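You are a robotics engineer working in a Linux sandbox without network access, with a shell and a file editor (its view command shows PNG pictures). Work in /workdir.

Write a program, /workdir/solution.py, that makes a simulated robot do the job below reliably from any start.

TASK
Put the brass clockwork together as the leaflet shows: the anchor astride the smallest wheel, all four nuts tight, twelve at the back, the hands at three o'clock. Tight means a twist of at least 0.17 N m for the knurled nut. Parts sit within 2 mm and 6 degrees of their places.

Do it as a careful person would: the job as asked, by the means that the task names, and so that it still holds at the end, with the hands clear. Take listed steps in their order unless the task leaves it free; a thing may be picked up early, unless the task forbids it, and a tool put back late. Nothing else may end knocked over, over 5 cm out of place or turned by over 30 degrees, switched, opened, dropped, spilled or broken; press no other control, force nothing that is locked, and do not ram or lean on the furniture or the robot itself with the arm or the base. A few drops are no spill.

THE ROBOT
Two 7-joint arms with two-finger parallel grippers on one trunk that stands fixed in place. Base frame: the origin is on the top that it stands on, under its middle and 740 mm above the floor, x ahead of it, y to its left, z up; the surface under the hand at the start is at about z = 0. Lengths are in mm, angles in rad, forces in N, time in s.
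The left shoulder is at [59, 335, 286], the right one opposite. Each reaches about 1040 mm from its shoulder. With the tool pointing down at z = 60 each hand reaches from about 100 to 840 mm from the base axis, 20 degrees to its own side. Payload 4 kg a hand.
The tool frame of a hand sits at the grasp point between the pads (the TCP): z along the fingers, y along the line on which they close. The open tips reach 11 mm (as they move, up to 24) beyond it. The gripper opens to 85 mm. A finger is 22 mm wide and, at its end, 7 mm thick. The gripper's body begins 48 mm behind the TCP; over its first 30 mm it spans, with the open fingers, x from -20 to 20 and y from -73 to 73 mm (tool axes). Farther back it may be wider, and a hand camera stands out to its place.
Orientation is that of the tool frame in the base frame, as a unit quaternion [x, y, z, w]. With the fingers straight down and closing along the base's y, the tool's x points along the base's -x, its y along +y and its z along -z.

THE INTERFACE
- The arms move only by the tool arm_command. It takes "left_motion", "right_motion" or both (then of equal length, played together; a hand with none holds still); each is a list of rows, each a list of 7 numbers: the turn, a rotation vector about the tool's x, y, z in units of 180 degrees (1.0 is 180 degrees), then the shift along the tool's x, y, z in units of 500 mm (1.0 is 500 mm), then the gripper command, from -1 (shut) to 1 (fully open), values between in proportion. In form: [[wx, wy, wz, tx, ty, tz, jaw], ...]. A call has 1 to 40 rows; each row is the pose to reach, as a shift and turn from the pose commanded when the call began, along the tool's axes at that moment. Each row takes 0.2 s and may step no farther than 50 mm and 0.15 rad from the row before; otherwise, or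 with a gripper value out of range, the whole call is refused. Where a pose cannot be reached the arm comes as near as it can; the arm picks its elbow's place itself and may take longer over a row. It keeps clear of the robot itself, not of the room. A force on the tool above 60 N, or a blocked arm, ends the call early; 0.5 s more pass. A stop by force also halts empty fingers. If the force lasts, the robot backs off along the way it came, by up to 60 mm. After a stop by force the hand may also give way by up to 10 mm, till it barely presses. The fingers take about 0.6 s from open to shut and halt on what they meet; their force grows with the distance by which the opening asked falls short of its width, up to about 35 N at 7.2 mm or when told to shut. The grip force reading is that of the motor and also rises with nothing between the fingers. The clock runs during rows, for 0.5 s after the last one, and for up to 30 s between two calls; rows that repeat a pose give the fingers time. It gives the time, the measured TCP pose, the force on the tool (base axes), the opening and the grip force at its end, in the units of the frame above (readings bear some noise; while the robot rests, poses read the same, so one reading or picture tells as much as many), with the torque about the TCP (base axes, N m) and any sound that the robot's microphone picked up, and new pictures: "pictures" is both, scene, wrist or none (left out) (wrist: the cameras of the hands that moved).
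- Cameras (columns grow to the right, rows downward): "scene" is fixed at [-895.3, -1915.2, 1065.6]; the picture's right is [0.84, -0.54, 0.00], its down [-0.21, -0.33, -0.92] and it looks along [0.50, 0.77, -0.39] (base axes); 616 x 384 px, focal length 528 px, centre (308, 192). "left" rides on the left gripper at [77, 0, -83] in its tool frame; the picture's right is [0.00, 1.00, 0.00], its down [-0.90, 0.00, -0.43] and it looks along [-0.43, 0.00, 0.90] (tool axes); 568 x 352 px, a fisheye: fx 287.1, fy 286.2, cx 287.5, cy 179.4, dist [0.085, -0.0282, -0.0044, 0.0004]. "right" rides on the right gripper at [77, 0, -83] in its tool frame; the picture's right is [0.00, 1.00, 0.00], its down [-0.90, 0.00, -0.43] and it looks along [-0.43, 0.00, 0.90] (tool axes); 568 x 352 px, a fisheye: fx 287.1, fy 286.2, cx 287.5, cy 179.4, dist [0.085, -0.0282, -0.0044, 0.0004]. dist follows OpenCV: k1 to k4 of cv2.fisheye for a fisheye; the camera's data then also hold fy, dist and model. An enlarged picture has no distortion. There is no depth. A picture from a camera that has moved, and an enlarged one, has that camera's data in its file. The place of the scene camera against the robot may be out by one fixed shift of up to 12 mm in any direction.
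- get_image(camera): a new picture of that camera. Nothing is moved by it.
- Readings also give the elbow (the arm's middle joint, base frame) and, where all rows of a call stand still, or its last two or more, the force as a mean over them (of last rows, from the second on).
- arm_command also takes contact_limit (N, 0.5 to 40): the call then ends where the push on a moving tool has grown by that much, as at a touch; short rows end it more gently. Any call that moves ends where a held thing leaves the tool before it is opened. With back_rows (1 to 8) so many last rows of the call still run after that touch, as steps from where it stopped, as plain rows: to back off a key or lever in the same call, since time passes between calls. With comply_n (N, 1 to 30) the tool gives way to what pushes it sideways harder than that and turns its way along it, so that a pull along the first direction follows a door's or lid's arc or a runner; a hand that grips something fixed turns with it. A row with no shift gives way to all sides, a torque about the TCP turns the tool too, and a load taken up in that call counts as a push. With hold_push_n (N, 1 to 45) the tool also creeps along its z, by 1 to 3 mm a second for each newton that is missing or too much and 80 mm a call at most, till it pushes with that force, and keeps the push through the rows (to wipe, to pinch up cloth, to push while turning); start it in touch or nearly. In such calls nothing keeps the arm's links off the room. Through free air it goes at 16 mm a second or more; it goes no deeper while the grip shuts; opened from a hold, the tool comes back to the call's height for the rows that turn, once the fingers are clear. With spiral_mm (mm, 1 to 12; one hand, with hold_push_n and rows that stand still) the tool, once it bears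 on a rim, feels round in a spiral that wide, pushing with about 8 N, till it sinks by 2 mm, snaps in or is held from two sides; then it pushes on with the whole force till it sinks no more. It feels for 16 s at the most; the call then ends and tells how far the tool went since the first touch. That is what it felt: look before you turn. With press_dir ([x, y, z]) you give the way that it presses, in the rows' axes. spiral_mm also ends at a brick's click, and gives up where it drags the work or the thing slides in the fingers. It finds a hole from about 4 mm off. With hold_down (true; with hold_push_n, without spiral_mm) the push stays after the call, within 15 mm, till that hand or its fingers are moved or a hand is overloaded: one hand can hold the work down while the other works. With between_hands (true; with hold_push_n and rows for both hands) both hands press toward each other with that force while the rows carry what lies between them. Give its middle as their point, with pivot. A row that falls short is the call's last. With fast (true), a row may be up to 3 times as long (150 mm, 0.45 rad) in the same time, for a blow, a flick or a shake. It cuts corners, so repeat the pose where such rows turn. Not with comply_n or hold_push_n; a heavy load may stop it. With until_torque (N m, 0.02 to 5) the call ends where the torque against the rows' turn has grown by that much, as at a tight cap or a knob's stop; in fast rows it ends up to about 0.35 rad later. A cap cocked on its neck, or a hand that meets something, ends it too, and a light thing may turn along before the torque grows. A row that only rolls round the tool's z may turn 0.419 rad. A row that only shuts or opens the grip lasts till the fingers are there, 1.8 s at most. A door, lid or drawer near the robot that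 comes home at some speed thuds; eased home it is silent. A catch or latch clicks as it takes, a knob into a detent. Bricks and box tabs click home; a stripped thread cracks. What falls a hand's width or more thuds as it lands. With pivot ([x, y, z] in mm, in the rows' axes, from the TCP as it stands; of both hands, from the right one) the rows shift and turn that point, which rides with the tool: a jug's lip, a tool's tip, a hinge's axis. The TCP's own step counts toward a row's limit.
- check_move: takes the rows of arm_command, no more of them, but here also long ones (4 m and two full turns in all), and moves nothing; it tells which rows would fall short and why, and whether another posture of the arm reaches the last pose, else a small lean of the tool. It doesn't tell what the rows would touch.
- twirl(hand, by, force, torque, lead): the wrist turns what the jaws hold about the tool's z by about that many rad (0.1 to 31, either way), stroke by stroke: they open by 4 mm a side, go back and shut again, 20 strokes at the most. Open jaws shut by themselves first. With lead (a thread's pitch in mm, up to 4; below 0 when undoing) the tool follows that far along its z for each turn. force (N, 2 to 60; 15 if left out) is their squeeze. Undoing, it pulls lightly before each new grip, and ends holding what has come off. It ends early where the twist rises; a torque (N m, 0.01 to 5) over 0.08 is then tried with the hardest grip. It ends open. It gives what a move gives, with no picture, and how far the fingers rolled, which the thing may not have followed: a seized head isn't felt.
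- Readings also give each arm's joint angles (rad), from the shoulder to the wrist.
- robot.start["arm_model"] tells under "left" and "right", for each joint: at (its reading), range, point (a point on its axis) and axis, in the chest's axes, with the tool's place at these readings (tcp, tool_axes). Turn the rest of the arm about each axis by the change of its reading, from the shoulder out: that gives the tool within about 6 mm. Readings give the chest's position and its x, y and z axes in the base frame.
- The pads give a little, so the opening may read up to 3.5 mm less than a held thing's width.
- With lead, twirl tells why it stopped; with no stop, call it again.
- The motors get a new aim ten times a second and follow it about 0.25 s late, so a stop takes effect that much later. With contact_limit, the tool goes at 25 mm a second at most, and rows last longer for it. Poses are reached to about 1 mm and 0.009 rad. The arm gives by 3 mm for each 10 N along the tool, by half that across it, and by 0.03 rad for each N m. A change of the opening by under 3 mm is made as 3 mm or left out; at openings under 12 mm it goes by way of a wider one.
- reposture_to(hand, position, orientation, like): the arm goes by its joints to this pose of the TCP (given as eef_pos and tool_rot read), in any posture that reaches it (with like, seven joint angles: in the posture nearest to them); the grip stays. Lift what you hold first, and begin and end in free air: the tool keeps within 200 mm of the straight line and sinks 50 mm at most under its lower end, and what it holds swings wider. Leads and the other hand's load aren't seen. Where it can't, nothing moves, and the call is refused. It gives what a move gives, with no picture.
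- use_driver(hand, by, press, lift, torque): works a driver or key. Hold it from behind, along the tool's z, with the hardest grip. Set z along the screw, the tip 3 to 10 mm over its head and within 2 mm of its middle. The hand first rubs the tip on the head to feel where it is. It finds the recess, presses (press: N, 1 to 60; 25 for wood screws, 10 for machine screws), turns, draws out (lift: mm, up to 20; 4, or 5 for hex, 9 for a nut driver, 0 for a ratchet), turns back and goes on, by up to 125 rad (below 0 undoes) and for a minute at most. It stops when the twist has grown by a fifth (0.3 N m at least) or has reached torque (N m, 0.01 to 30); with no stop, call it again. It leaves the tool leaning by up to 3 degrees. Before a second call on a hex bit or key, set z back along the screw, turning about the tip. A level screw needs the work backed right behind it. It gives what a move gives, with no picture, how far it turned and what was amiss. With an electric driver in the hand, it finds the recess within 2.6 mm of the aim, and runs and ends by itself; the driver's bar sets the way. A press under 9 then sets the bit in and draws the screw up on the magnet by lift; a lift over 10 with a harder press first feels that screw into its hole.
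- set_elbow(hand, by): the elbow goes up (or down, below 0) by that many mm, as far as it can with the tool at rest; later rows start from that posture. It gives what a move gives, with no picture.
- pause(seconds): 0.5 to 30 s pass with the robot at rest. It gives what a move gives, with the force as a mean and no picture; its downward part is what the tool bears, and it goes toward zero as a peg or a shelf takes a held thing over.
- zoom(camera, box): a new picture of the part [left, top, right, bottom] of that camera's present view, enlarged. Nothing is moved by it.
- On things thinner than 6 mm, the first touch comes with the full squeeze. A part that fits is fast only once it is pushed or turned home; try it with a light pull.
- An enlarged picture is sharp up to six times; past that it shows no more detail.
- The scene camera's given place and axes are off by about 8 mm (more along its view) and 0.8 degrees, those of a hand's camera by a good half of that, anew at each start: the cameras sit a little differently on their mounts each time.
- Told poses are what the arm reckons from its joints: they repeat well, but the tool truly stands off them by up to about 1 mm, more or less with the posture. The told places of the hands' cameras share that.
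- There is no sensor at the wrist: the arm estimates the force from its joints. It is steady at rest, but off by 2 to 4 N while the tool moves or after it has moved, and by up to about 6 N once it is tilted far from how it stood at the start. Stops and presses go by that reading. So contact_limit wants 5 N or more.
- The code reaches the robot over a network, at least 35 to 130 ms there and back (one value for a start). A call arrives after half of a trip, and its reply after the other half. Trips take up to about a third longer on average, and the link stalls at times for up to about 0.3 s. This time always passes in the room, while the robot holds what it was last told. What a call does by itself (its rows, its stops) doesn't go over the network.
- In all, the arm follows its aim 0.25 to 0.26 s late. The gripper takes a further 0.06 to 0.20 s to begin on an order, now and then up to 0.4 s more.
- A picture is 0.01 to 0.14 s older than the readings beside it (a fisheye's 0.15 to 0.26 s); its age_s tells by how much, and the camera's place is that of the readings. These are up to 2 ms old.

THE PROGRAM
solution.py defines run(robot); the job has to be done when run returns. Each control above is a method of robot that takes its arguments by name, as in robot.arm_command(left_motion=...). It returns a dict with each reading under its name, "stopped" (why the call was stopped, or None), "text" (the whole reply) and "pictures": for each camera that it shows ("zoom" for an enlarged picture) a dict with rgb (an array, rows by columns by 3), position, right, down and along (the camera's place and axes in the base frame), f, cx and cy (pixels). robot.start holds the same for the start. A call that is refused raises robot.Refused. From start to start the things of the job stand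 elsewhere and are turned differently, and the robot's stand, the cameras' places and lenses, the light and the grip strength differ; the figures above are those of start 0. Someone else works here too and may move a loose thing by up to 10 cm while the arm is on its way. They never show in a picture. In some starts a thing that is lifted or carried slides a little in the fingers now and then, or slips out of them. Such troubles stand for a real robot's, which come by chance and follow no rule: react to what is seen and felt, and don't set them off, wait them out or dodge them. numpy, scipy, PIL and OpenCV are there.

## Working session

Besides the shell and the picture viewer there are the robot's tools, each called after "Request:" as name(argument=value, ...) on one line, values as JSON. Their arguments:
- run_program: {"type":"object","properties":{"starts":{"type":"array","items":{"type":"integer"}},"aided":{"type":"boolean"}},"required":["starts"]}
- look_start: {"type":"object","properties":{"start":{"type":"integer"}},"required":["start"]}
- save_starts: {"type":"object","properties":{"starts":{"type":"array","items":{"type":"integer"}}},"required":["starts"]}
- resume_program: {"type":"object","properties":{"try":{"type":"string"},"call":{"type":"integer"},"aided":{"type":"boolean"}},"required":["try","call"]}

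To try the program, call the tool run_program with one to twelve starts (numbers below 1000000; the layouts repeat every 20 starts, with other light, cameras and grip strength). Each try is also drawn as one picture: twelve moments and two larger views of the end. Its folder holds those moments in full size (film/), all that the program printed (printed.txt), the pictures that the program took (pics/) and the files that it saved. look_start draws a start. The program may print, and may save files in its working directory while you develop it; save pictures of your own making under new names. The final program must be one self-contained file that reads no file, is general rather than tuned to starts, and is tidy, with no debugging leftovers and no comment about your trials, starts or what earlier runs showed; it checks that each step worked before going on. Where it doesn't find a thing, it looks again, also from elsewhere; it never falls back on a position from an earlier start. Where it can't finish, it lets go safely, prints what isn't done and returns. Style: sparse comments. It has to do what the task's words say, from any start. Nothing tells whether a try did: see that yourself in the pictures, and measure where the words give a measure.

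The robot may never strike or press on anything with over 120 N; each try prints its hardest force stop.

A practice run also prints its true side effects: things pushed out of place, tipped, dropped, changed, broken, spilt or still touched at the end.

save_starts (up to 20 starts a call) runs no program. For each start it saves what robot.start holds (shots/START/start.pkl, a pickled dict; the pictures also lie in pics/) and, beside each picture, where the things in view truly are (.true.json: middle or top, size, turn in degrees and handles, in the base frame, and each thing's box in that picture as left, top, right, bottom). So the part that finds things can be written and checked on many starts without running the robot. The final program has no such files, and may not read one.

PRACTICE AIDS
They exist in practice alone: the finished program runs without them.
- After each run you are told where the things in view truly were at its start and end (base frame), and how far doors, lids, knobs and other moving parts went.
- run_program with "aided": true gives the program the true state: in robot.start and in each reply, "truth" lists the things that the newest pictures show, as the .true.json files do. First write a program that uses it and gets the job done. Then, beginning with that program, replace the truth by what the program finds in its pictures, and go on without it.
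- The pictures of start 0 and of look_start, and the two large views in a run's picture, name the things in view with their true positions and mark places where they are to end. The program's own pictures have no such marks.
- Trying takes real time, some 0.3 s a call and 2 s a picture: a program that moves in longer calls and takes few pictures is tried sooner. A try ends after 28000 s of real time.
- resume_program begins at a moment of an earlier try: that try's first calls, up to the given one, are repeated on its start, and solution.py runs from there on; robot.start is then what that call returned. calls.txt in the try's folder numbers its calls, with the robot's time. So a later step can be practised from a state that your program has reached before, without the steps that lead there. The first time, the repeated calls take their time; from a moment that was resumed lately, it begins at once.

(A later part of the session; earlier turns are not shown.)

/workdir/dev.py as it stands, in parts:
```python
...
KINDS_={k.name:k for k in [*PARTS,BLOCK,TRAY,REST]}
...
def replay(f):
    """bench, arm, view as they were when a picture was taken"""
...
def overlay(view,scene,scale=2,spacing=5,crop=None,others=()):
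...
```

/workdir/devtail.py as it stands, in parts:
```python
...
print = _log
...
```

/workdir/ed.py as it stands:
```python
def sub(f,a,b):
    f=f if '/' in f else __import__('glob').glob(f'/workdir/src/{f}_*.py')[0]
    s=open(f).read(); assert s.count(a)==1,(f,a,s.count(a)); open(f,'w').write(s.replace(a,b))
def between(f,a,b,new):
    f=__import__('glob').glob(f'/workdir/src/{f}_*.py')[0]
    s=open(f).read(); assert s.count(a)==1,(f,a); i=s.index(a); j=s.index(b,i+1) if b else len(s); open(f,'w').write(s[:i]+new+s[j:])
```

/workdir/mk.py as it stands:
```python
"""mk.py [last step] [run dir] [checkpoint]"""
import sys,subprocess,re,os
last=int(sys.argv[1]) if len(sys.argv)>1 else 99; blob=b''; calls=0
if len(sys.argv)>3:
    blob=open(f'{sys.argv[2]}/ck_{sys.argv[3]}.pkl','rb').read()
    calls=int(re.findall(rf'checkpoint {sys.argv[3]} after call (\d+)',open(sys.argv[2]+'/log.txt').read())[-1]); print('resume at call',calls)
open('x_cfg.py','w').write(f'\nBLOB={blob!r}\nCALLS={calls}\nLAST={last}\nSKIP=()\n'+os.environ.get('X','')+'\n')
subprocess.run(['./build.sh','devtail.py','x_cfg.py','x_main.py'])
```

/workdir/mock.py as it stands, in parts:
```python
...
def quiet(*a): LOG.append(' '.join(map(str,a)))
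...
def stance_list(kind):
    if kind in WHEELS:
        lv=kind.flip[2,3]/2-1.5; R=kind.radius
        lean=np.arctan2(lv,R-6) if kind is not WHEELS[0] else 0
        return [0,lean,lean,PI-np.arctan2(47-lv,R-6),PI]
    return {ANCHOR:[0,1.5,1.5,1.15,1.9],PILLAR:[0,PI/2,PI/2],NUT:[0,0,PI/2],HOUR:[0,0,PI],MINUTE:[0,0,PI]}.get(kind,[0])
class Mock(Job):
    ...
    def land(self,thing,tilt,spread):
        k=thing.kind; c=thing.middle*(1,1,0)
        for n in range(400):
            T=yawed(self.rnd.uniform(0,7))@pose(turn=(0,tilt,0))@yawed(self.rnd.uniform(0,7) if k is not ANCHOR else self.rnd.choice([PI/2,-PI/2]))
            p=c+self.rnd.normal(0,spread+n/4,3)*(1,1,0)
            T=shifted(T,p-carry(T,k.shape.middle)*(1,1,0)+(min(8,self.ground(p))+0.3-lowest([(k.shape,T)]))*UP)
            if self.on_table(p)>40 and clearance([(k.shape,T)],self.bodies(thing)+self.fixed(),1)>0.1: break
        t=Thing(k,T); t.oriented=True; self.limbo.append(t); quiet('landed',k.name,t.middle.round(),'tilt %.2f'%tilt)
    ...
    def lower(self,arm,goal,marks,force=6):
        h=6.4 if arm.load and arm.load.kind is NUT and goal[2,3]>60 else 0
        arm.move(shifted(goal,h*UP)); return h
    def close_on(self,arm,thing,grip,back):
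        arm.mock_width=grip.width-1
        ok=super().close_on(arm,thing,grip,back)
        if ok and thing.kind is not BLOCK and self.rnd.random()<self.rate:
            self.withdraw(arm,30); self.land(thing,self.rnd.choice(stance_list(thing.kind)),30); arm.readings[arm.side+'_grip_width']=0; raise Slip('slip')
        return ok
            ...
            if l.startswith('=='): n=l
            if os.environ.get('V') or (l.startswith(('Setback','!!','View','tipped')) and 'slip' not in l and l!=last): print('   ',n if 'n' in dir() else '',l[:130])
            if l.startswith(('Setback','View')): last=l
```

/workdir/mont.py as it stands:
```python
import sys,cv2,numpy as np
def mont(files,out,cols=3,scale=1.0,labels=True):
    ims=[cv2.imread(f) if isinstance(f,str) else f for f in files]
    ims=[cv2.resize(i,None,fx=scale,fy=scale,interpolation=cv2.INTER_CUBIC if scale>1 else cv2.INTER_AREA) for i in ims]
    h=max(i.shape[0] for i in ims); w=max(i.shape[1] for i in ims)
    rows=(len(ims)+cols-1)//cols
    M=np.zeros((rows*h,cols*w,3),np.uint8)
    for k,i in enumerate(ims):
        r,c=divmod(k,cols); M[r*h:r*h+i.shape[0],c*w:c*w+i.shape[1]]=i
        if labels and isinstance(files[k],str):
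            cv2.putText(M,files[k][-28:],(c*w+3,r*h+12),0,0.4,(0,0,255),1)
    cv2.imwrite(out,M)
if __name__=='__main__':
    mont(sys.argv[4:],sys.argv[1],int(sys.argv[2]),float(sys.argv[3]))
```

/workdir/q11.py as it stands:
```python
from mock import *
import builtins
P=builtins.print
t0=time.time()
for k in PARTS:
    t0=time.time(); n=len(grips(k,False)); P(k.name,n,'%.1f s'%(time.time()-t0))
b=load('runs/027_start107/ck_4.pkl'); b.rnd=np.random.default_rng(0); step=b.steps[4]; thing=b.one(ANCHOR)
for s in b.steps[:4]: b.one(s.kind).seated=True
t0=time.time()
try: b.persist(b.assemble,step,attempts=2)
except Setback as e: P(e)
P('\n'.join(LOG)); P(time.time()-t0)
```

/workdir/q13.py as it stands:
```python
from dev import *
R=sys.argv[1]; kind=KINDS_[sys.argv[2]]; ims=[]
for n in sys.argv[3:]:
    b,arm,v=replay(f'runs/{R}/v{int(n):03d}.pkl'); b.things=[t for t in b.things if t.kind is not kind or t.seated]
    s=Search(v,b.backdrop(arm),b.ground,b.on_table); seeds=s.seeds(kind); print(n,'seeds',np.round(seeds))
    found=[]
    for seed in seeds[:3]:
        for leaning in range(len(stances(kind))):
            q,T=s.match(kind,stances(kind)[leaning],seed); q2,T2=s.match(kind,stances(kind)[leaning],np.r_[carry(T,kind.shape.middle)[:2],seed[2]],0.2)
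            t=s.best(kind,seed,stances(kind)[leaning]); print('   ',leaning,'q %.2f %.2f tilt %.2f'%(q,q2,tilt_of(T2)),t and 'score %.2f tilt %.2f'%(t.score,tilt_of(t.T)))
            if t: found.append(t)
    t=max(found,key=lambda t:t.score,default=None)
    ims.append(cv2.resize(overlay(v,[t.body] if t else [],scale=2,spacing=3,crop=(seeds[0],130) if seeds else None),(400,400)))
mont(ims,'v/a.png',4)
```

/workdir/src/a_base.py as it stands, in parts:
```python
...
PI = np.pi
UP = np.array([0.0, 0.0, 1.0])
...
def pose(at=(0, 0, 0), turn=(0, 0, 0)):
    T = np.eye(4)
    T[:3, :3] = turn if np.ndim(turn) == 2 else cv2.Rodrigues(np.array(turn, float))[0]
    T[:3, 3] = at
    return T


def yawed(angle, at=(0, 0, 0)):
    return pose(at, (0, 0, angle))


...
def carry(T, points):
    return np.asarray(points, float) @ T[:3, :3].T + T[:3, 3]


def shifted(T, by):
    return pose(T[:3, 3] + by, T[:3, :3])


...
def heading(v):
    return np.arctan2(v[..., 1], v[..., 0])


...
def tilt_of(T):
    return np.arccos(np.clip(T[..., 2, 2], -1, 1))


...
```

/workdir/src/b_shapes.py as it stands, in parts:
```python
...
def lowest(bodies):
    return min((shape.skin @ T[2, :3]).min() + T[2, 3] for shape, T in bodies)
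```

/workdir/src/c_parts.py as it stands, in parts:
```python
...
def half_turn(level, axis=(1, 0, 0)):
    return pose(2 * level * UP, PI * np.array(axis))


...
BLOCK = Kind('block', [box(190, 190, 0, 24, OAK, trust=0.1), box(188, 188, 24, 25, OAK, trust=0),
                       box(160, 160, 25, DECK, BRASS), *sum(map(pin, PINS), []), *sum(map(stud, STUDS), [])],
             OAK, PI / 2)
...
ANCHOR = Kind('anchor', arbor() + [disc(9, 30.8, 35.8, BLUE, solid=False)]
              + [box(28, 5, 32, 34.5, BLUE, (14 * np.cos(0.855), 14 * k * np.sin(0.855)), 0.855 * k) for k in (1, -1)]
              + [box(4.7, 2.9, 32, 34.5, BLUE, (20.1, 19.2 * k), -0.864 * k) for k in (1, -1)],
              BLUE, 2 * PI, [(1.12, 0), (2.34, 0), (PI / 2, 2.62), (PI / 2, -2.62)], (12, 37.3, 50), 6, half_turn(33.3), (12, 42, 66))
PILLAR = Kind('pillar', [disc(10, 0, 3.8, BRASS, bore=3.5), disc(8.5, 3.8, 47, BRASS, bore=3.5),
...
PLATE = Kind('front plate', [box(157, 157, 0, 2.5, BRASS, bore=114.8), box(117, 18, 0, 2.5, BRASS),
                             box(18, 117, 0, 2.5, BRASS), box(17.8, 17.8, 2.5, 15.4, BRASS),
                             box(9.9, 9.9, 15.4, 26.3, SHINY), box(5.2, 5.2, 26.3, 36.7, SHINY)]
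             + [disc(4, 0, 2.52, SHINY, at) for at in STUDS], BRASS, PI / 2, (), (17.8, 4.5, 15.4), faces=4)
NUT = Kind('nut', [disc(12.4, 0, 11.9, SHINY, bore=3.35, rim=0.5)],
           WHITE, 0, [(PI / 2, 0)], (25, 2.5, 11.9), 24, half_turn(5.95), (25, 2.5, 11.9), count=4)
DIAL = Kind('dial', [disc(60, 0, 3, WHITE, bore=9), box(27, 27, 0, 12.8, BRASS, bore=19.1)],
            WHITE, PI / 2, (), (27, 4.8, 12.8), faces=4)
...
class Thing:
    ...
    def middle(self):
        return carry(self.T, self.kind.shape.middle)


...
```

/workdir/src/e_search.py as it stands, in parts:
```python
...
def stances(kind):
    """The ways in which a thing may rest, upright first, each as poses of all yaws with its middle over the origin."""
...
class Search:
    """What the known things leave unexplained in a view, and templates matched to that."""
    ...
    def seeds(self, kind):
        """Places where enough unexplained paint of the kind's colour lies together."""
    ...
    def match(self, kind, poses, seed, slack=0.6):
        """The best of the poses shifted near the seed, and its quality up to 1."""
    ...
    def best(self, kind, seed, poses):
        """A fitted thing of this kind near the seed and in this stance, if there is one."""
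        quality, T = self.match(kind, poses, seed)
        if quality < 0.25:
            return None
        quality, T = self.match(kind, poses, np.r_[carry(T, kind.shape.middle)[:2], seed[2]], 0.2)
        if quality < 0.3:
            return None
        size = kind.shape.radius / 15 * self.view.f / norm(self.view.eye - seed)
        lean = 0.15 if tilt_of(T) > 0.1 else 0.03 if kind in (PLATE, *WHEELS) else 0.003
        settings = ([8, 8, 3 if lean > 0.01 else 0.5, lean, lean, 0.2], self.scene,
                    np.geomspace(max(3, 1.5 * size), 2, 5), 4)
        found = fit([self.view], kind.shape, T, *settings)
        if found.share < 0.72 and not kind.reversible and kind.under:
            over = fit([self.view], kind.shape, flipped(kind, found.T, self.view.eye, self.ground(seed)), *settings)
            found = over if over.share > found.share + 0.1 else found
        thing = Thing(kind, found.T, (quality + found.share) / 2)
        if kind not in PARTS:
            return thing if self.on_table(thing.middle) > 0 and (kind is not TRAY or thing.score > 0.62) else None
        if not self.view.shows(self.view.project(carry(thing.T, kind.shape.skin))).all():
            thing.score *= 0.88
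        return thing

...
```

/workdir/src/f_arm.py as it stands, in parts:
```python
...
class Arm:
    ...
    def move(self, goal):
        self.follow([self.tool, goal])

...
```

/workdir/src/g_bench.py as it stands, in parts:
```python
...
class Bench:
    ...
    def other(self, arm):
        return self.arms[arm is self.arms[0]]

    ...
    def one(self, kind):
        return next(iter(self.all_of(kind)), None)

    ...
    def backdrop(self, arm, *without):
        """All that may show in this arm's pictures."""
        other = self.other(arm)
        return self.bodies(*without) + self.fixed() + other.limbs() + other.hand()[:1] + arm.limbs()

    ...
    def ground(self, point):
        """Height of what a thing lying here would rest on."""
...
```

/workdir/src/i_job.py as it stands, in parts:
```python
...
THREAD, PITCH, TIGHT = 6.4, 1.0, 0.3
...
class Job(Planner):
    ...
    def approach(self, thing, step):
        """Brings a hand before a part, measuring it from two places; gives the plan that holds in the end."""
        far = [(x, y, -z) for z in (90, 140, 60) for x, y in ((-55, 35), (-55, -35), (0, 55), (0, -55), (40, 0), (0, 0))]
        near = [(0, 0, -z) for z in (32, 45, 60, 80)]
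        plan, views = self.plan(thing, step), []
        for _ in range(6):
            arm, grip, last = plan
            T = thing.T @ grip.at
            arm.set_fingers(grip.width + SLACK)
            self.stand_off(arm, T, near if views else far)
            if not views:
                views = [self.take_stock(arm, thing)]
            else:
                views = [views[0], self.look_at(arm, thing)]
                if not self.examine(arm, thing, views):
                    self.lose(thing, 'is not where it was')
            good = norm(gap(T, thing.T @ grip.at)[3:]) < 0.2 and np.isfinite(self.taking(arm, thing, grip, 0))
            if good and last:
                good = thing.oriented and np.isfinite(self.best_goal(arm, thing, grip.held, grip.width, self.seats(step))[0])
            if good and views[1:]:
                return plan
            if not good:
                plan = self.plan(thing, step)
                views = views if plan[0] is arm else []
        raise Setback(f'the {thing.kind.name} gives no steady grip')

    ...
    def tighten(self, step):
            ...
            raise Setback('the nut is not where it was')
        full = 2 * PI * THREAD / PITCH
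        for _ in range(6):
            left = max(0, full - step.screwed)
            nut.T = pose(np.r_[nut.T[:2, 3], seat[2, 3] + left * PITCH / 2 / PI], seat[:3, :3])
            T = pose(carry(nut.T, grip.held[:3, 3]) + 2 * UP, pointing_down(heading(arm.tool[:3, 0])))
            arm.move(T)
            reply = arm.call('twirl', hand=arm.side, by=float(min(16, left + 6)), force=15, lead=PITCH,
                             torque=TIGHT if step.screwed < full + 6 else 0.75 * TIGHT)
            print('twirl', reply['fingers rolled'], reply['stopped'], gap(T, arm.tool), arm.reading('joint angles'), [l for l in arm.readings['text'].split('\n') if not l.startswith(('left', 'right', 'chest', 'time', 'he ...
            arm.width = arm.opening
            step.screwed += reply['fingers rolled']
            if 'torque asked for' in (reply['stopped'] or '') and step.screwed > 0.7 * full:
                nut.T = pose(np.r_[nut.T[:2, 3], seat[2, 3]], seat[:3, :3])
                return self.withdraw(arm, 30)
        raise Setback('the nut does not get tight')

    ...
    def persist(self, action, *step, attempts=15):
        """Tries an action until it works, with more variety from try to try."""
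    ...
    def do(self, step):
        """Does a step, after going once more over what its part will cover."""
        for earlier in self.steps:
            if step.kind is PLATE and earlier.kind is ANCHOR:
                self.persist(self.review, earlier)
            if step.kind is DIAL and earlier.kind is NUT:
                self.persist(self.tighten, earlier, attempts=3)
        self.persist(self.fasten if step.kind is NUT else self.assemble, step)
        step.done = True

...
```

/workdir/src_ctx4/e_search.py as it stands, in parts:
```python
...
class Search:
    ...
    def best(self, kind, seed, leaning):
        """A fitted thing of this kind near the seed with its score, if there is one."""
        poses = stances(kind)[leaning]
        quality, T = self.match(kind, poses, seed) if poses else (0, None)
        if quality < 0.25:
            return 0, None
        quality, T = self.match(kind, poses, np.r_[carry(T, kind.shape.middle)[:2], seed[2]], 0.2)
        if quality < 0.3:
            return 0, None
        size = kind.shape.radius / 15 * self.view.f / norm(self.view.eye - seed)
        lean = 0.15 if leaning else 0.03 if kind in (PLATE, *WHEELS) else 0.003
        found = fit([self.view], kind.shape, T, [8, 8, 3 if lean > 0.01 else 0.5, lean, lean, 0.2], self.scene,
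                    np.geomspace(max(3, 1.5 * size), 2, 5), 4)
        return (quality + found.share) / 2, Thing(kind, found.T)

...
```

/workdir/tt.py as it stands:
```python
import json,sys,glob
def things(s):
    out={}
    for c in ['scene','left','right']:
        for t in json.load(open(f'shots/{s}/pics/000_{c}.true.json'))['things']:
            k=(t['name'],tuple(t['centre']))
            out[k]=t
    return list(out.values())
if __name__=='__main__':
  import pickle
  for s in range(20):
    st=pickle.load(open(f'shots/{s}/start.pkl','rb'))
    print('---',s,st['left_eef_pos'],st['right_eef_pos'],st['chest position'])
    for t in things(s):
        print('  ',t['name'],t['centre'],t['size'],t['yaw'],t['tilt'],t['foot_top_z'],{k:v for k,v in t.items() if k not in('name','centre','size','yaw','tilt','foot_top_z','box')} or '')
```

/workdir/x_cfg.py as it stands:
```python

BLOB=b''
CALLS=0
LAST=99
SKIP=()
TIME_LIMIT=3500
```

View /workdir/v/a.png

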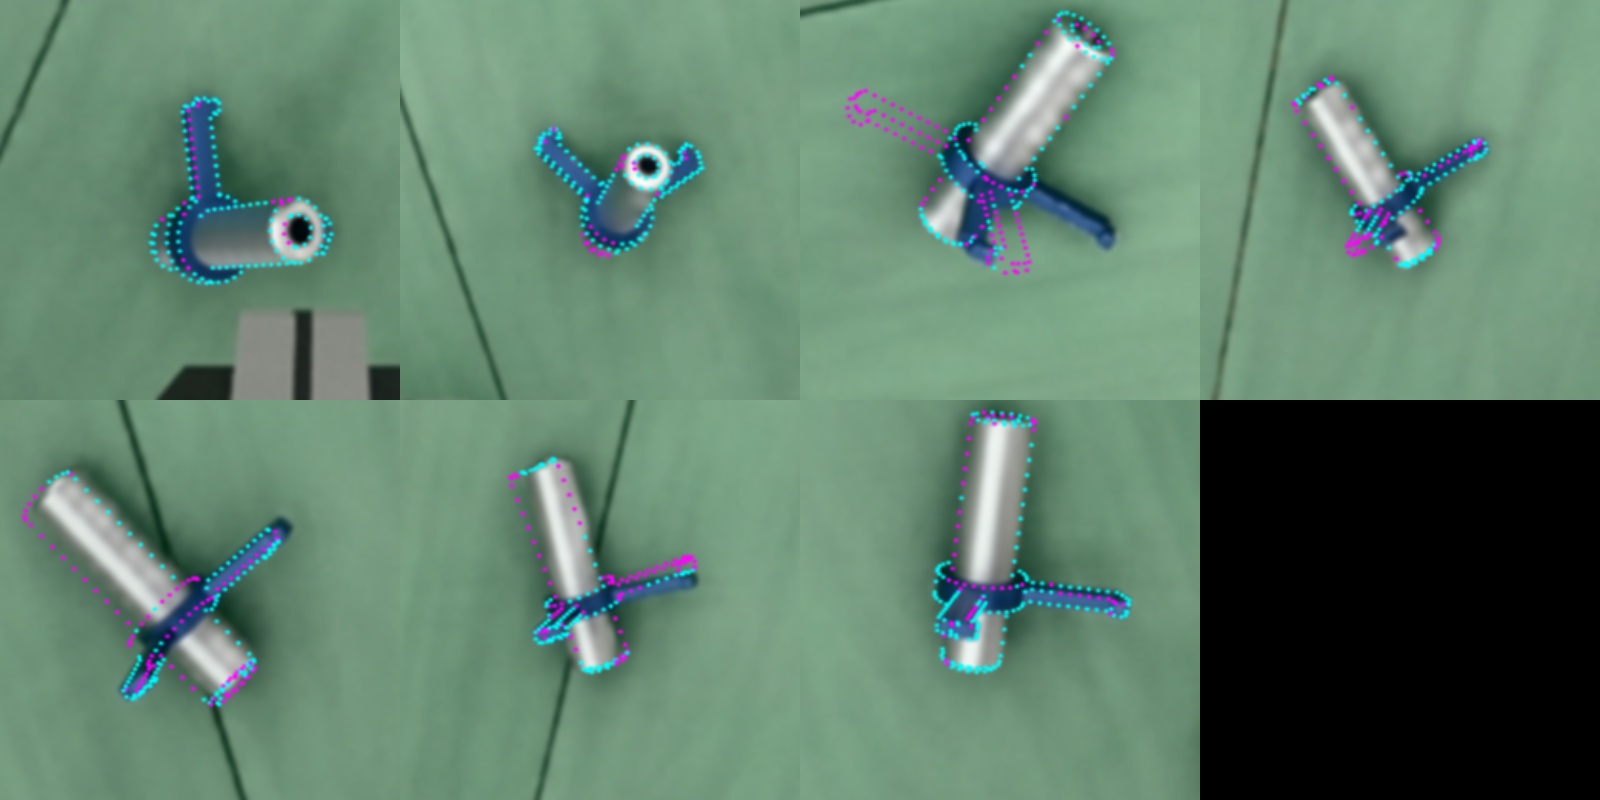

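```bash
cd /workdir && cat > q14.py <<'E'
from dev import *
R=sys.argv[1]; kind=ANCHOR; ims=[]
for n in sys.argv[2:]:
    b,arm,v=replay(f'runs/{R}/v{int(n):03d}.pkl'); b.things=[t for t in b.things if t.kind is not kind or t.seated]
    s=Search(v,b.backdrop(arm),b.ground,b.on_table); seed=s.seeds(kind)[0]; out=[]
    for roll in np.arange(1.9,4.4,0.15):
        poses=[]
        for k in range(20):
            T=yawed(PI*k/10)@pose(turn=(0,PI/2,0))@yawed(roll); poses.append(shifted(T, -carry(T, kind.shape.middle) * (1, 1, 0) - lowest([(kind.shape, T)]) * UP))
        t=s.best(kind,seed,poses)
        if t: out.append(t)
    out.sort(key=lambda t:-t.score); t=out[0]
    print(n,[('%.2f'%t.score,'tilt %.2f roll %.2f'%(tilt_of(t.T),heading(t.T[2,:3]*(-1,1,0))),'z %.1f'%carry(t.T,(0,0,25))[2]) for t in out[:3]])
    ims.append(cv2.resize(overlay(v,[t.body],scale=2,spacing=3,crop=(seed,130)),(400,400)))
mont(ims,'v/a.png',4)
E
python q14.py 027_start113 169 170 205 206 64 208
```

```text
169 [('0.75', 'tilt 1.58 roll 2.30', 'z 4.8'), ('0.74', 'tilt 1.57 roll 2.31', 'z 4.0'), ('0.70', 'tilt 1.57 roll 2.30', 'z 7.1')]
170 [('0.75', 'tilt 1.57 roll 2.29', 'z 8.2'), ('0.74', 'tilt 1.57 roll 2.30', 'z 6.1'), ('0.66', 'tilt 1.57 roll 2.05', 'z 11.6')]
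205 [('0.65', 'tilt 1.56 roll 2.53', 'z 5.9'), ('0.64', 'tilt 1.51 roll 2.39', 'z 7.1'), ('0.63', 'tilt 1.57 roll 2.06', 'z 10.9')]
206 [('0.73', 'tilt 1.47 roll 2.38', 'z 8.3'), ('0.69', 'tilt 1.57 roll 2.59', 'z 5.2'), ('0.68', 'tilt 1.57 roll 2.66', 'z 5.0')]
64 [('0.73', 'tilt 1.57 roll 2.61', 'z 6.0'), ('0.72', 'tilt 1.57 roll 2.62', 'z 5.9'), ('0.66', 'tilt 1.51 roll 2.46', 'z 6.3')]
208 [('0.72', 'tilt 1.57 roll 2.62', 'z 5.1'), ('0.70', 'tilt 1.57 roll 2.63', 'z 5.1'), ('0.68', 'tilt 1.57 roll 2.62', 'z 5.8')]
```

View /workdir/v/a.png

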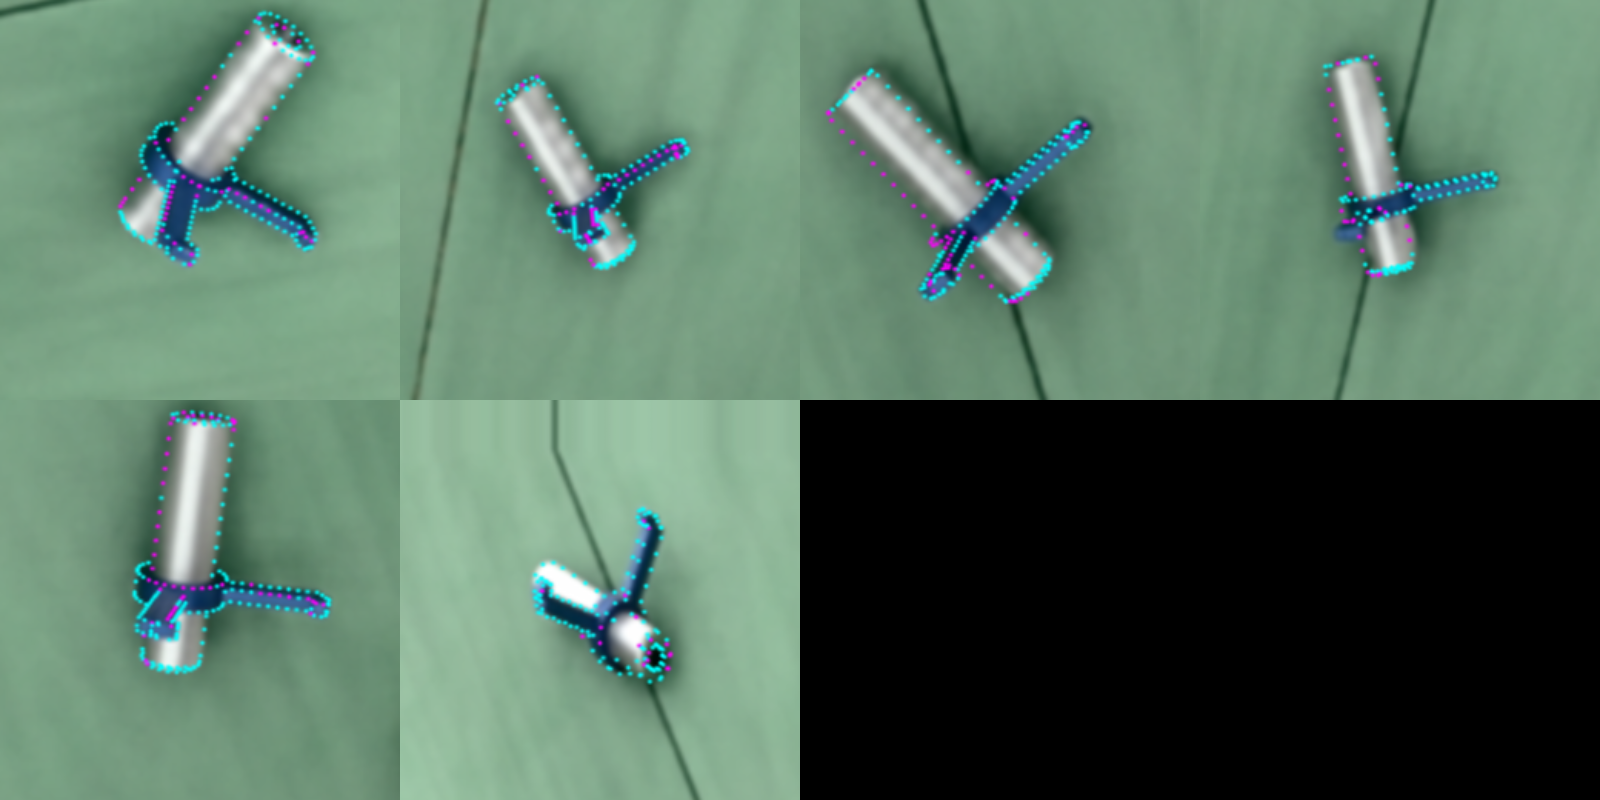

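```bash
cd /workdir && python - <<'E'
from ed import *
sub('c',"[(1.12, 0), (2.34, 0), (PI / 2, 2.62), (PI / 2, -2.62)], (12, 37.3, 50), 6, half_turn(33.3), (12, 42, 66))",
 "[(1.12, 0), (2.34, 0), *itertools.product([PI / 2], (2.3, -2.3, 2.62, -2.62))],\n              (12, 37.3, 50), 6, half_turn(33.3), (12, 42, 66))")
sub('e','''        quality, T = self.match(kind, poses, np.r_[carry(T, kind.shape.middle)[:2], seed[2]], 0.2)
''','''        middle, leaning = carry(T, kind.shape.middle), tilt_of(T) > 0.1
        if leaning:
            poses = [yawed(turn) @ shifted(T, -np.r_[middle[:2], self.ground(seed)]) for turn in np.arange(-3, 4) * 0.08]
        quality, T = self.match(kind, poses, np.r_[middle[:2], seed[2]], 0.2)
''')
sub('e',"lean = 0.15 if tilt_of(T) > 0.1 else 0.03","lean = 0.15 if leaning else 0.03")
sub('./q13.py',"t=s.best(kind,seed,stances(kind)[leaning]); print","t=s.best(kind,seed,stances(kind)[leaning]); t and t.score>0.55 and print")
E
python q13.py 027_start113 anchor 68 69 169 170 205 206 64 208
```

```text
68 seeds [[141. 446.  25.]]
    2 q 0.57 0.58 tilt 2.34 score 0.79 tilt 2.34
69 seeds [[145. 444.  25.]]
    2 q 0.62 0.64 tilt 2.34 score 0.79 tilt 2.34
169 seeds [[132. 573.  25.]]
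    3 q 0.66 0.67 tilt 1.57 score 0.76 tilt 1.57
    4 q 0.58 0.59 tilt 1.57 score 0.62 tilt 1.58
    5 q 0.51 0.51 tilt 1.57 score 0.56 tilt 1.57
170 seeds [[137. 575.  25.]]
    1 q 0.58 0.58 tilt 1.12 score 0.56 tilt 1.16
    3 q 0.70 0.70 tilt 1.57 score 0.76 tilt 1.57
    4 q 0.65 0.63 tilt 1.57 score 0.64 tilt 1.57
    5 q 0.58 0.58 tilt 1.57 score 0.63 tilt 1.50
    6 q 0.57 0.59 tilt 1.57 score 0.57 tilt 1.56
205 seeds [[108. 550.  25.]]
    1 q 0.59 0.58 tilt 1.12 score 0.59 tilt 1.25
    3 q 0.61 0.61 tilt 1.57 score 0.65 tilt 1.49
    4 q 0.57 0.58 tilt 1.57 score 0.56 tilt 1.49
    5 q 0.56 0.56 tilt 1.57 score 0.71 tilt 1.56
    6 q 0.61 0.59 tilt 1.57 score 0.58 tilt 1.49
206 seeds [[103. 549.  25.]]
    3 q 0.62 0.62 tilt 1.57 score 0.71 tilt 1.46
    4 q 0.56 0.58 tilt 1.57 score 0.59 tilt 1.56
    5 q 0.59 0.60 tilt 1.57 score 0.76 tilt 1.57
    6 q 0.58 0.58 tilt 1.57 score 0.56 tilt 1.55
64 seeds [[194. 513.  25.]]
    3 q 0.59 0.59 tilt 1.57 score 0.62 tilt 1.49
    4 q 0.54 0.55 tilt 1.57 score 0.55 tilt 1.54
    5 q 0.64 0.64 tilt 1.57 score 0.76 tilt 1.57
208 seeds [[108. 535.  25.]]
    5 q 0.51 0.53 tilt 1.57 score 0.76 tilt 1.57
    6 q 0.45 0.45 tilt 1.57 score 0.69 tilt 1.57
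```

```bash
cd /workdir && for f in runs/027_start1{02,03,05,06,08,10,14,15,17}/log.txt; do echo -n "$(basename $(dirname $f)) "; grep -h 'twirl\|checkpoint 1[0-4]' $f | awk '/checkpoint/{printf "| "} /twirl/{printf "%.1f%s ", $4, ($5=="None"?"":($0~/torque asked/?"T":"?"))}'; echo; done; grep -h twirl runs/027*/log.txt | grep -o "'stopped: [^']*'" | sort | uniq -c
```

```text
027_start102 | 15.7 15.7 6.5T | 16.0 16.0 5.9T | 16.0 16.0 6.2T | 16.0 16.0 5.9T | 0.2T 0.0T 0.0T 0.0T 
027_start103 | 16.0 16.0 6.0T | 16.0 15.9 5.7T | 16.0 16.0 5.9T | 16.0 12.7 12.6 6.0 0.2T | 8.0 3.1T 2.6T 0.2T 0.4T 
027_start105 | 16.0 15.7 6.5T | 15.9 15.7 6.5T | 16.0 16.0 5.8T | 16.0 16.0 6.0T | 0.8T 0.0T 0.1T 3.9T 
027_start106 | 16.0 16.0 6.0T | 15.7 15.7 6.3T | 15.9 15.7 5.8T | 16.0 15.9 5.9T | 1.0T 0.5T 0.2T 0.2T 
027_start108 | 16.0 15.9 5.9T | 16.0 16.0 5.4T | 16.0 16.0 5.9T | 16.0 15.9 5.9T | 0.2T 0.0T 0.2T 0.8T 
027_start110 | 16.0 16.0 5.6T | 16.0 15.9 5.9T | 16.0 16.0 6.0T | 15.7 15.7 6.5T | 0.0T 0.0T 3.2T 1.0T 
027_start114 | 16.0 16.0 5.6T | 16.0 16.0 6.0T | 16.0 13.8 8.5T | 15.9 12.6 9.7T | 0.9T 0.2T 3.2T 0.8T 
027_start115 | 15.9 15.7 5.9T | 16.0 15.7 5.8T | 16.0 16.0 5.8T | 16.0 12.9 8.7T | 8.8 0.4T 8.7 0.6T 0.2T 7.7 0.7T 
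027_start117 | 16.0 15.7 6.5T | 15.5 15.7 6.5T | 15.5 15.9 5.9T | 16.0 15.9 5.9T | 0.0T 0.0T 0.2T 0.2T 
     72 'stopped: the twist at the wrist rose to the torque asked for'
```

```bash
cd /workdir && python - <<'E'
from ed import *
sub('i',"torque=TIGHT if step.screwed < full + 6 else 0.75 * TIGHT)","torque=float(np.interp(step.screwed, (full, full + 12), (TIGHT, 0.7 * TIGHT))))")
sub('i',"""            if 'torque asked for' in (reply['stopped'] or '') and step.screwed > 0.7 * full:
""","""            if 'torque asked for' in (reply['stopped'] or '') and step.screwed > (0.85 if rolled > 1.5 else 0.6) * full:
""")
sub('i',"            step.screwed += reply['fingers rolled']\n","            rolled = reply['fingers rolled']\n            step.screwed += rolled\n")
sub('i',"        for _ in range(6):\n            left = max(0, full","        for _ in range(8):\n            left = max(0, full")
sub('i','''        """Does a step, after going once more over what its part will cover."""
        for earlier in self.steps:
            if step.kind is PLATE and earlier.kind is ANCHOR:
                self.persist(self.review, earlier)
            if step.kind is DIAL and earlier.kind is NUT:
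                self.persist(self.tighten, earlier, attempts=3)
''','''        """Does a step; the anchor is looked at once more before the plate covers it."""
        if step.kind is PLATE:
            self.persist(self.review, next(earlier for earlier in self.steps if earlier.kind is ANCHOR))
''')
sub('./mock.py',"T=yawed(self.rnd.uniform(0,7))@pose(turn=(0,tilt,0))@yawed(self.rnd.uniform(0,7) if k is not ANCHOR else self.rnd.choice([PI/2,-PI/2]))",
 "T=yawed(self.rnd.uniform(0,7))@pose(turn=(0,tilt,0))@yawed(self.rnd.uniform(0,7) if k is not ANCHOR else self.rnd.choice([2.3,-2.3,2.62,-2.62]) if tilt==PI/2 else 0)")
sub('./mock.py',"ANCHOR:[0,1.5,1.5,1.15,1.9]","ANCHOR:[0,PI/2,PI/2,PI/2,1.12,2.34]")
sub('./mock.py',"    def close_on(self,arm,thing,grip,back):\n        arm.mock_width=grip.width-1\n        ok=super().close_on(arm,thing,grip,back)\n        if ok and thing.kind is not BLOCK and",
 "    def close_on(self,arm,thing,grip,back):\n        arm.mock_width=grip.width-1\n        ok=super().close_on(arm,thing,grip,back)\n        if self.other(arm).load: quiet('handed over',thing.kind.name,thing.middle.round())\n        elif ok and thing.kind is not BLOCK and")
sub('./mock.py',"        arm.move(shifted(goal,h*UP)); return h","        if not arm.load and force==5: h=-4.5\n        arm.move(shifted(goal,h*UP)); return h")
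sub('./mock.py',"'View','tipped'))","'View','tipped','handed'))")
E
python q11.py | tail -n +12; grep -n '35[0-9]\.[0-9] s' runs/027_start113/calls.txt; X="TIME_LIMIT=3500" python mk.py 5 runs/027_start107 4
```

```text
plan anchor: direct inf relay 21.6
grip: left last False lean 1.35 tool 0.23
gripped 11 0.1 [0.0, 0.0, 0.0] [-0.  0. -0. -0.  0.  0.]
tipped at 1.57
landed anchor [241. 556.  12.] tilt 1.57
plan anchor: direct inf relay 11.1
grip: left last False lean 1.34 tool 0.23
gripped 11 0.1 [0.0, 0.0, 0.0] [ 0. -0.  0. -0. -0. -0.]
gripped 11 0.0 [0.0, 0.0, 0.0] [-0.  0. -0. -0. -0. -0.]
handed over anchor [273. -20. 121.]
confirm [0. 0. 0. 0. 0. 0.]
5.2436113357543945
176:176 350.8 s arm_command
177:177 352.0 s arm_command
178:178 353.8 s arm_command
179:179 353.9 s zoom
180:180 357.3 s arm_command
181:181 359.3 s arm_command
182:182 359.4 s zoom
183:183 359.6 s zoom
677:677 1351.5 s arm_command
678:678 1352.9 s arm_command
679:679 1354.4 s arm_command
680:680 1358.0 s reposture_to
681:681 1358.0 s zoom
resume at call 185
```

Request:
resume_program(try="027_start107", call=185)

```text
start 107: the program ran to its end; ended at 787 s after 179 calls; force stops 0; side effects: none; picture: runs/028_start107/film.png
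truly, at the start (base frame, mm): movement block middle [165.0, 87.0, 46.0], turned -178.0 degrees; great wheel middle [289.0, 307.0, 33.0], turned -60.0 degrees; centre wheel middle [312.0, 518.0, 25.0], turned 116.0 degrees; third wheel middle [149.0, 249.0, 33.0], turned 142.0 degrees; escape wheel middle [193.0, 353.0, 33.0], turned -104.0 degrees; anchor middle [187.0, 481.0, 11.0], turned 28.0 degrees; pillar middle [181.0, -113.0, 26.0], turned 126.0 degrees; pillar middle [196.0, -50.0, 26.0], turned 168.0 degrees; pillar middle [239.0, -352.0, 26.0], turned -136.0 degrees; pillar middle [465.0, 59.0, 26.0], turned 165.0 degrees; front plate middle [372.0, -224.0, 25.0], turned -64.0 degrees; clock face middle [368.0, 114.0, 7.0], turned -80.0 degrees; hour hand middle [480.0, 234.0, 5.0], turned -87.0 degrees; minute hand middle [447.0, 338.0, 5.0], turned -47.0 degrees; knurled nut middle [307.0, 13.0, 6.0], turned -83.0 degrees; knurled nut middle [238.0, -55.0, 6.0], turned -105.0 degrees
truly, at the end (base frame, mm): movement block middle [173.0, 99.0, 46.0], turned -91.0 degrees; great wheel middle [139.0, 127.0, 53.0], turned -105.0 degrees; centre wheel middle [173.0, 99.0, 53.0], turned -1.0 degrees; third wheel middle [193.0, 65.0, 53.0], turned -106.0 degrees; escape wheel middle [217.0, 89.0, 53.0], turned -61.0 degrees; anchor middle [222.0, 117.0, 53.0], turned -101.0 degrees; pillar middle [181.0, -113.0, 26.0], turned 126.0 degrees; pillar middle [196.0, -50.0, 26.0], turned 168.0 degrees; pillar middle [239.0, -352.0, 26.0], turned -136.0 degrees; pillar middle [465.0, 59.0, 26.0], turned 165.0 degrees; front plate middle [372.0, -224.0, 25.0], turned -64.0 degrees; clock face middle [368.0, 114.0, 7.0], turned -80.0 degrees; hour hand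 middle [480.0, 234.0, 5.0], turned -87.0 degrees; minute hand middle [447.0, 338.0, 5.0], turned -47.0 degrees; knurled nut middle [307.0, 13.0, 6.0], turned -83.0 degrees; knurled nut middle [238.0, -55.0, 6.0], turned -105.0 degrees
ALL DONE
```

```bash
cd /workdir && grep -v '\[v[0-9]' runs/028_start107/log.txt | cut -c1-170
```

```text
 421.9   313 == checkpoint 4 after call 185
 421.9   316 plan anchor: direct inf relay 21.6
 429.7   322 anchor: share 0.76 presence 0.65 tilt 1.568 moved [-0.08 -0.28 -0.65 16.41 -1.29 -0.5 ]
 429.7   324 plan anchor: direct inf relay inf
 429.7   324 Setback: no grip on the anchor
 429.7   325 plan anchor: direct inf relay inf
 429.7   325 Setback: no grip on the anchor
 435.1   329 flip test 0.68 0.56
 435.1   329 anchor: share 0.68 presence 0.80 tilt 1.572 moved [-0.34 -0.48 -2.02 -4.78  1.16 -4.53]
 435.1   330 plan anchor: direct inf relay 23.1
 439.3   335 anchor: share 0.78 presence 0.72 tilt 1.569 moved [-0.12  1.07  2.11  4.37 -1.24  3.41]
 439.3   336 plan anchor: direct inf relay 16.8
 452.9   346 flip test 0.64 0.70
 452.9   346 anchor: share 0.64 presence 0.40 tilt 1.570 moved [ 0.04  0.04  0.07 -9.29 13.3  -3.47]
 452.9   346 grip: left last False lean 2.39 tool 0.82
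 459.4   350 lowered True [-0.06 -0.18 -4.42 -0.    0.   -0.  ] [-0.2, -1.5, 1.7]
 461.1   352 gripped 12.0 33.0 [-1.9, -2.0, 1.9] [ 0.26  0.08 -0.1   0.   -0.   -0.  ]
 468.2   361    !! left reposture_to was refused: it found no way there; nothing moved [  0.76 185.76 409.9   -1.84   0.8   -0.2 ] [400.0272903964929, -0.0110991844869090
 478.4   373 anchor in hand: share 0.78 0.78 moved [-0.15 -0.33 -0.81  7.13  1.97  2.85]
 484.1   380 flip test 0.57 0.00
 484.1   380 anchor: share 0.57 presence 0.21 tilt 1.212 moved [  2.31  -3.41  -0.49   1.38 -12.79  -4.75]
 484.1   380 Setback: the anchor is not where the other hand holds it
 496.1   395 anchor in hand: share 0.80 0.80 moved [-0.06  0.08  0.06 -9.29 -0.08 -8.58]
 500.9   400 lowered False [ 0.65 -0.07 -0.89 -0.    0.   -0.01] [-2.1, -1.1, 4.4]
 511.8   411 anchor: share 0.74 presence 0.77 tilt 1.581 moved [-0.17 -0.02 -1.03 14.15  5.85 -1.34]
 511.8   413 plan anchor: direct inf relay 13.0
 516.8   417 anchor: share 0.77 presence 0.70 tilt 1.576 moved [  0.92   0.2    2.08 -12.11  -3.74   1.76]
 519.0   419 anchor: share 0.70 presence 0.60 tilt 1.570 moved [-0.08  0.15  0.33 -3.25  4.81  3.4 ]
 519.0   419 grip: left last False lean 1.64 tool 0.07
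 526.8   424 lowered True [ 0.15 -0.19 -5.68  0.    0.    0.  ] [-2.2, 0.0, 1.2]
 528.3   425 gripped 12.0 32.6 [-1.3, -0.4, 0.7] [-0.25  0.09 -0.3  -0.   -0.   -0.  ]
 538.0   438 anchor in hand: share 0.35 0.60 moved [  -0.35   -0.6    -1.22 -250.99    2.73   18.49]
 542.4   445 anchor in hand: share 0.59 0.59 moved [-0.31 -0.17  0.23 -3.92 -4.65 -5.92]
 548.2   452 flip test 0.43 0.00
 548.2   452 anchor: share 0.43 presence 0.59 tilt 1.061 moved [   1.69    0.59   -2.54    5.53 -242.47  113.85]
 548.2   452 Setback: the anchor is not where the other hand holds it
 566.3   472 anchor in hand: share 0.56 0.72 moved [  -0.35    0.45   -0.47 -259.06    7.08   18.18]
 569.1   477 anchor in hand: share 0.66 0.73 moved [ 0.33 -0.33  0.02  1.23  1.57 -6.69]
 574.2   481 lowered True [ 0.34  0.04 -1.19  0.    0.   -0.  ] [-2.1, -1.0, 1.3]
 582.1   489 Setback: the anchor needs another grip
 585.2   492 flip test 0.60 0.45
 585.2   492 anchor: share 0.60 presence 0.83 tilt 1.574 moved [-0.11 -1.42 -0.89 34.48 17.88 -8.52]
 585.2   494 plan anchor: direct inf relay 14.1
 592.4   499 flip test 0.52 0.43
 592.4   499 anchor: share 0.52 presence 0.76 tilt 1.563 moved [ 0.29 -0.59  0.38 -5.06  9.76  3.13]
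 594.9   501 anchor: share 0.71 presence 0.72 tilt 1.574 moved [  0.14   0.01   3.05 -18.18 -16.41  -5.01]
 594.9   501 grip: left last False lean 1.34 tool 0.23
 601.7   505 lowered True [-0.07  0.17 -6.46 -0.   -0.    0.  ] [-0.3, -1.2, 0.9]
 603.2   506 gripped 12.0 33.2 [-1.4, 0.7, 1.4] [ 0.07 -0.27 -0.2   0.    0.   -0.  ]
 616.0   520 anchor in hand: share 0.29 0.64 moved [  0.1   -0.77  -1.43   2.86 -13.76  -8.37]
 616.0   520 Setback: no free way for the right arm
 626.8   533 anchor in hand: share 0.63 0.63 moved [ 0.01  0.45  0.01  0.83  0.02 -3.34]
 631.7   536 lowered False [ 1.17 -0.61 -0.86 -0.   -0.    0.  ] [-0.2, 0.7, 5.3]
 643.3   547 flip test 0.67 0.44
 643.3   547 anchor: share 0.67 presence 0.90 tilt 1.588 moved [ -0.45   0.21  -2.78   8.15 -11.7   12.68]
 643.3   548 plan anchor: direct inf relay 13.2
 650.0   553 flip test 0.58 0.55
 650.0   553 anchor: share 0.58 presence 0.77 tilt 1.588 moved [ 0.97 -0.05  2.38 -6.97  1.54 10.63]
 652.3   555 anchor: share 0.77 presence 0.66 tilt 1.572 moved [ 0.83 -1.3   3.42 -3.22 17.54 -4.16]
 652.3   555 grip: left last False lean 1.64 tool 0.07
 660.3   559 lowered True [ 0.43  0.07 -6.39 -0.   -0.01 -0.  ] [-1.2, -0.7, 0.4]
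 661.9   560 gripped 12.0 32.8 [-1.5, -1.1, 2.1] [-0.53 -0.07 -0.2   0.    0.01  0.  ]
 675.0   574 anchor in hand: share 0.28 0.71 moved [  -0.78   -1.09   -1.44 -500.16  -12.14   22.45]
 678.1   578 anchor in hand: share 0.73 0.73 moved [0.26 0.37 0.14 2.42 5.03 2.12]
 682.2   583 flip test 0.41 0.00
 682.2   583 anchor: share 0.41 presence 0.57 tilt 1.131 moved [  1.2    0.35  -1.46 -49.34 -29.29  24.99]
 682.2   583 Setback: the anchor is not where the other hand holds it
 695.9   597 anchor in hand: share 0.72 0.72 moved [-1.15  0.39 -0.08 -0.21  0.02 -3.09]
 700.9   601 lowered True [ 0.82 -0.38 -0.67 -0.   -0.    0.  ] [-0.9, -1.2, 2.0]
 706.8   606 Setback: the anchor needs another grip
 710.4   610 flip test 0.69 0.46
 710.4   610 anchor: share 0.69 presence 0.89 tilt 1.581 moved [-0.23 -0.02 -1.52 11.48 -2.95  9.86]
 710.4   611 plan anchor: direct inf relay 14.1
 717.2   615 anchor: share 0.80 presence 0.73 tilt 1.581 moved [  0.86  -0.34   1.87 -11.37  -0.03   1.11]
 719.5   617 anchor: share 0.77 presence 0.61 tilt 1.570 moved [ 0.89 -0.29  2.04 -5.   10.77  7.01]
 719.5   617 grip: left last False lean 1.64 tool 0.07
 726.2   621 lowered True [ 0.07  0.04 -6.45 -0.    0.   -0.  ] [-1.9, -1.5, 0.5]
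 728.0   622 gripped 12.0 32.9 [-1.1, -2.0, 1.1] [ 0.03 -0.14 -0.3  -0.    0.01  0.  ]
 737.9   633 anchor in hand: share 0.21 0.64 moved [   0.01   -0.9    -1.85 -528.74  -11.14   31.61]
 740.9   636 anchor in hand: share 0.73 0.73 moved [-0.19  0.59 -0.09  1.13  0.77  0.5 ]
 745.7   641 anchor: share 0.88 presence 0.76 tilt 0.738 moved [ 1.64 -3.3   0.12 10.02 -3.19 -3.67]
 751.4   646 gripped 10.5 32.7 [-0.2, -3.4, 2.2] [ 0.44  0.28 -0.43 -0.   -0.01 -0.  ]
 766.8   662 anchor in hand: share 0.70 0.70 moved [-1.77  0.99  0.05  0.03 -0.03  0.27]
 766.8   663 block: share 0.77 moved [ 0.2  -0.26  0.49  0.   -0.   -1.07]
 766.8   664 guide: share 0.75 moved [-0.17 -0.02  0.   -0.   -0.    0.08]
 774.4   672 lowered True [ 0.03  0.21  1.68  0.   -0.    0.  ] [-1.3, -0.9, 3.2]
 777.5   675 anchor: share 0.85 presence 0.79 tilt 0.000 moved [-0.02  0.04  0.51 -0.   -0.   -2.31]
 777.5   675 confirm [-0.02  0.04  0.51 -0.    0.    0.  ]
 777.5   675 == checkpoint 5 after call 360
```

```bash
cd /workdir && grep '\[v[0-9].*\(hand_over\|gauge\)' runs/028_start107/log.txt | tr -s ' ' | tr '\n' ' '; cat > q15.py <<'E'
from dev import *
R=sys.argv[1]; kind=KINDS_[sys.argv[2]]; ims=[]
for n in sys.argv[3:]:
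    b,arm,v=replay(f'runs/{R}/v{int(n):03d}.pkl'); t=next((a.load for a in b.arms if a.load),None) or b.one(kind)
    im=overlay(v,[t.body],scale=1,spacing=8,others=b.backdrop(arm,t)); im=cv2.resize(im,(420,420)); cv2.putText(im,f'{n} {v.who} {arm.side}',(4,14),0,0.5,(0,0,255),1); ims.append(im)
mont(ims,'v/a.png',4)
E
python q15.py 028_start107 anchor $(grep -o 'v[0-9]* hand_over' runs/028_start107/log.txt | tr -dc '0-9\n' | while read n; do echo $((10#$n-1)) $n; done)
```

```text
 478.4 373 [v008 gauge left]  484.1 380 [v009 hand_over right]  496.1 395 [v010 gauge left]  538.0 436 [v017 gauge left]  542.4 443 [v018 gauge left]  548.2 451 [v019 hand_over right]  566.3 472 [v020 gauge left]  569.1 476 [v021 gauge left]  616.0 520 [v028 gauge left]  626.8 532 [v029 gauge left]  675.0 574 [v036 gauge left]  678.1 578 [v037 gauge left]  682.2 583 [v038 hand_over right]  695.9 597 [v039 gauge left]  737.9 632 [v046 gauge left]  740.9 636 [v047 gauge left]  745.7 641 [v048 hand_over right]  766.8 662 [v049 gauge right] 
```

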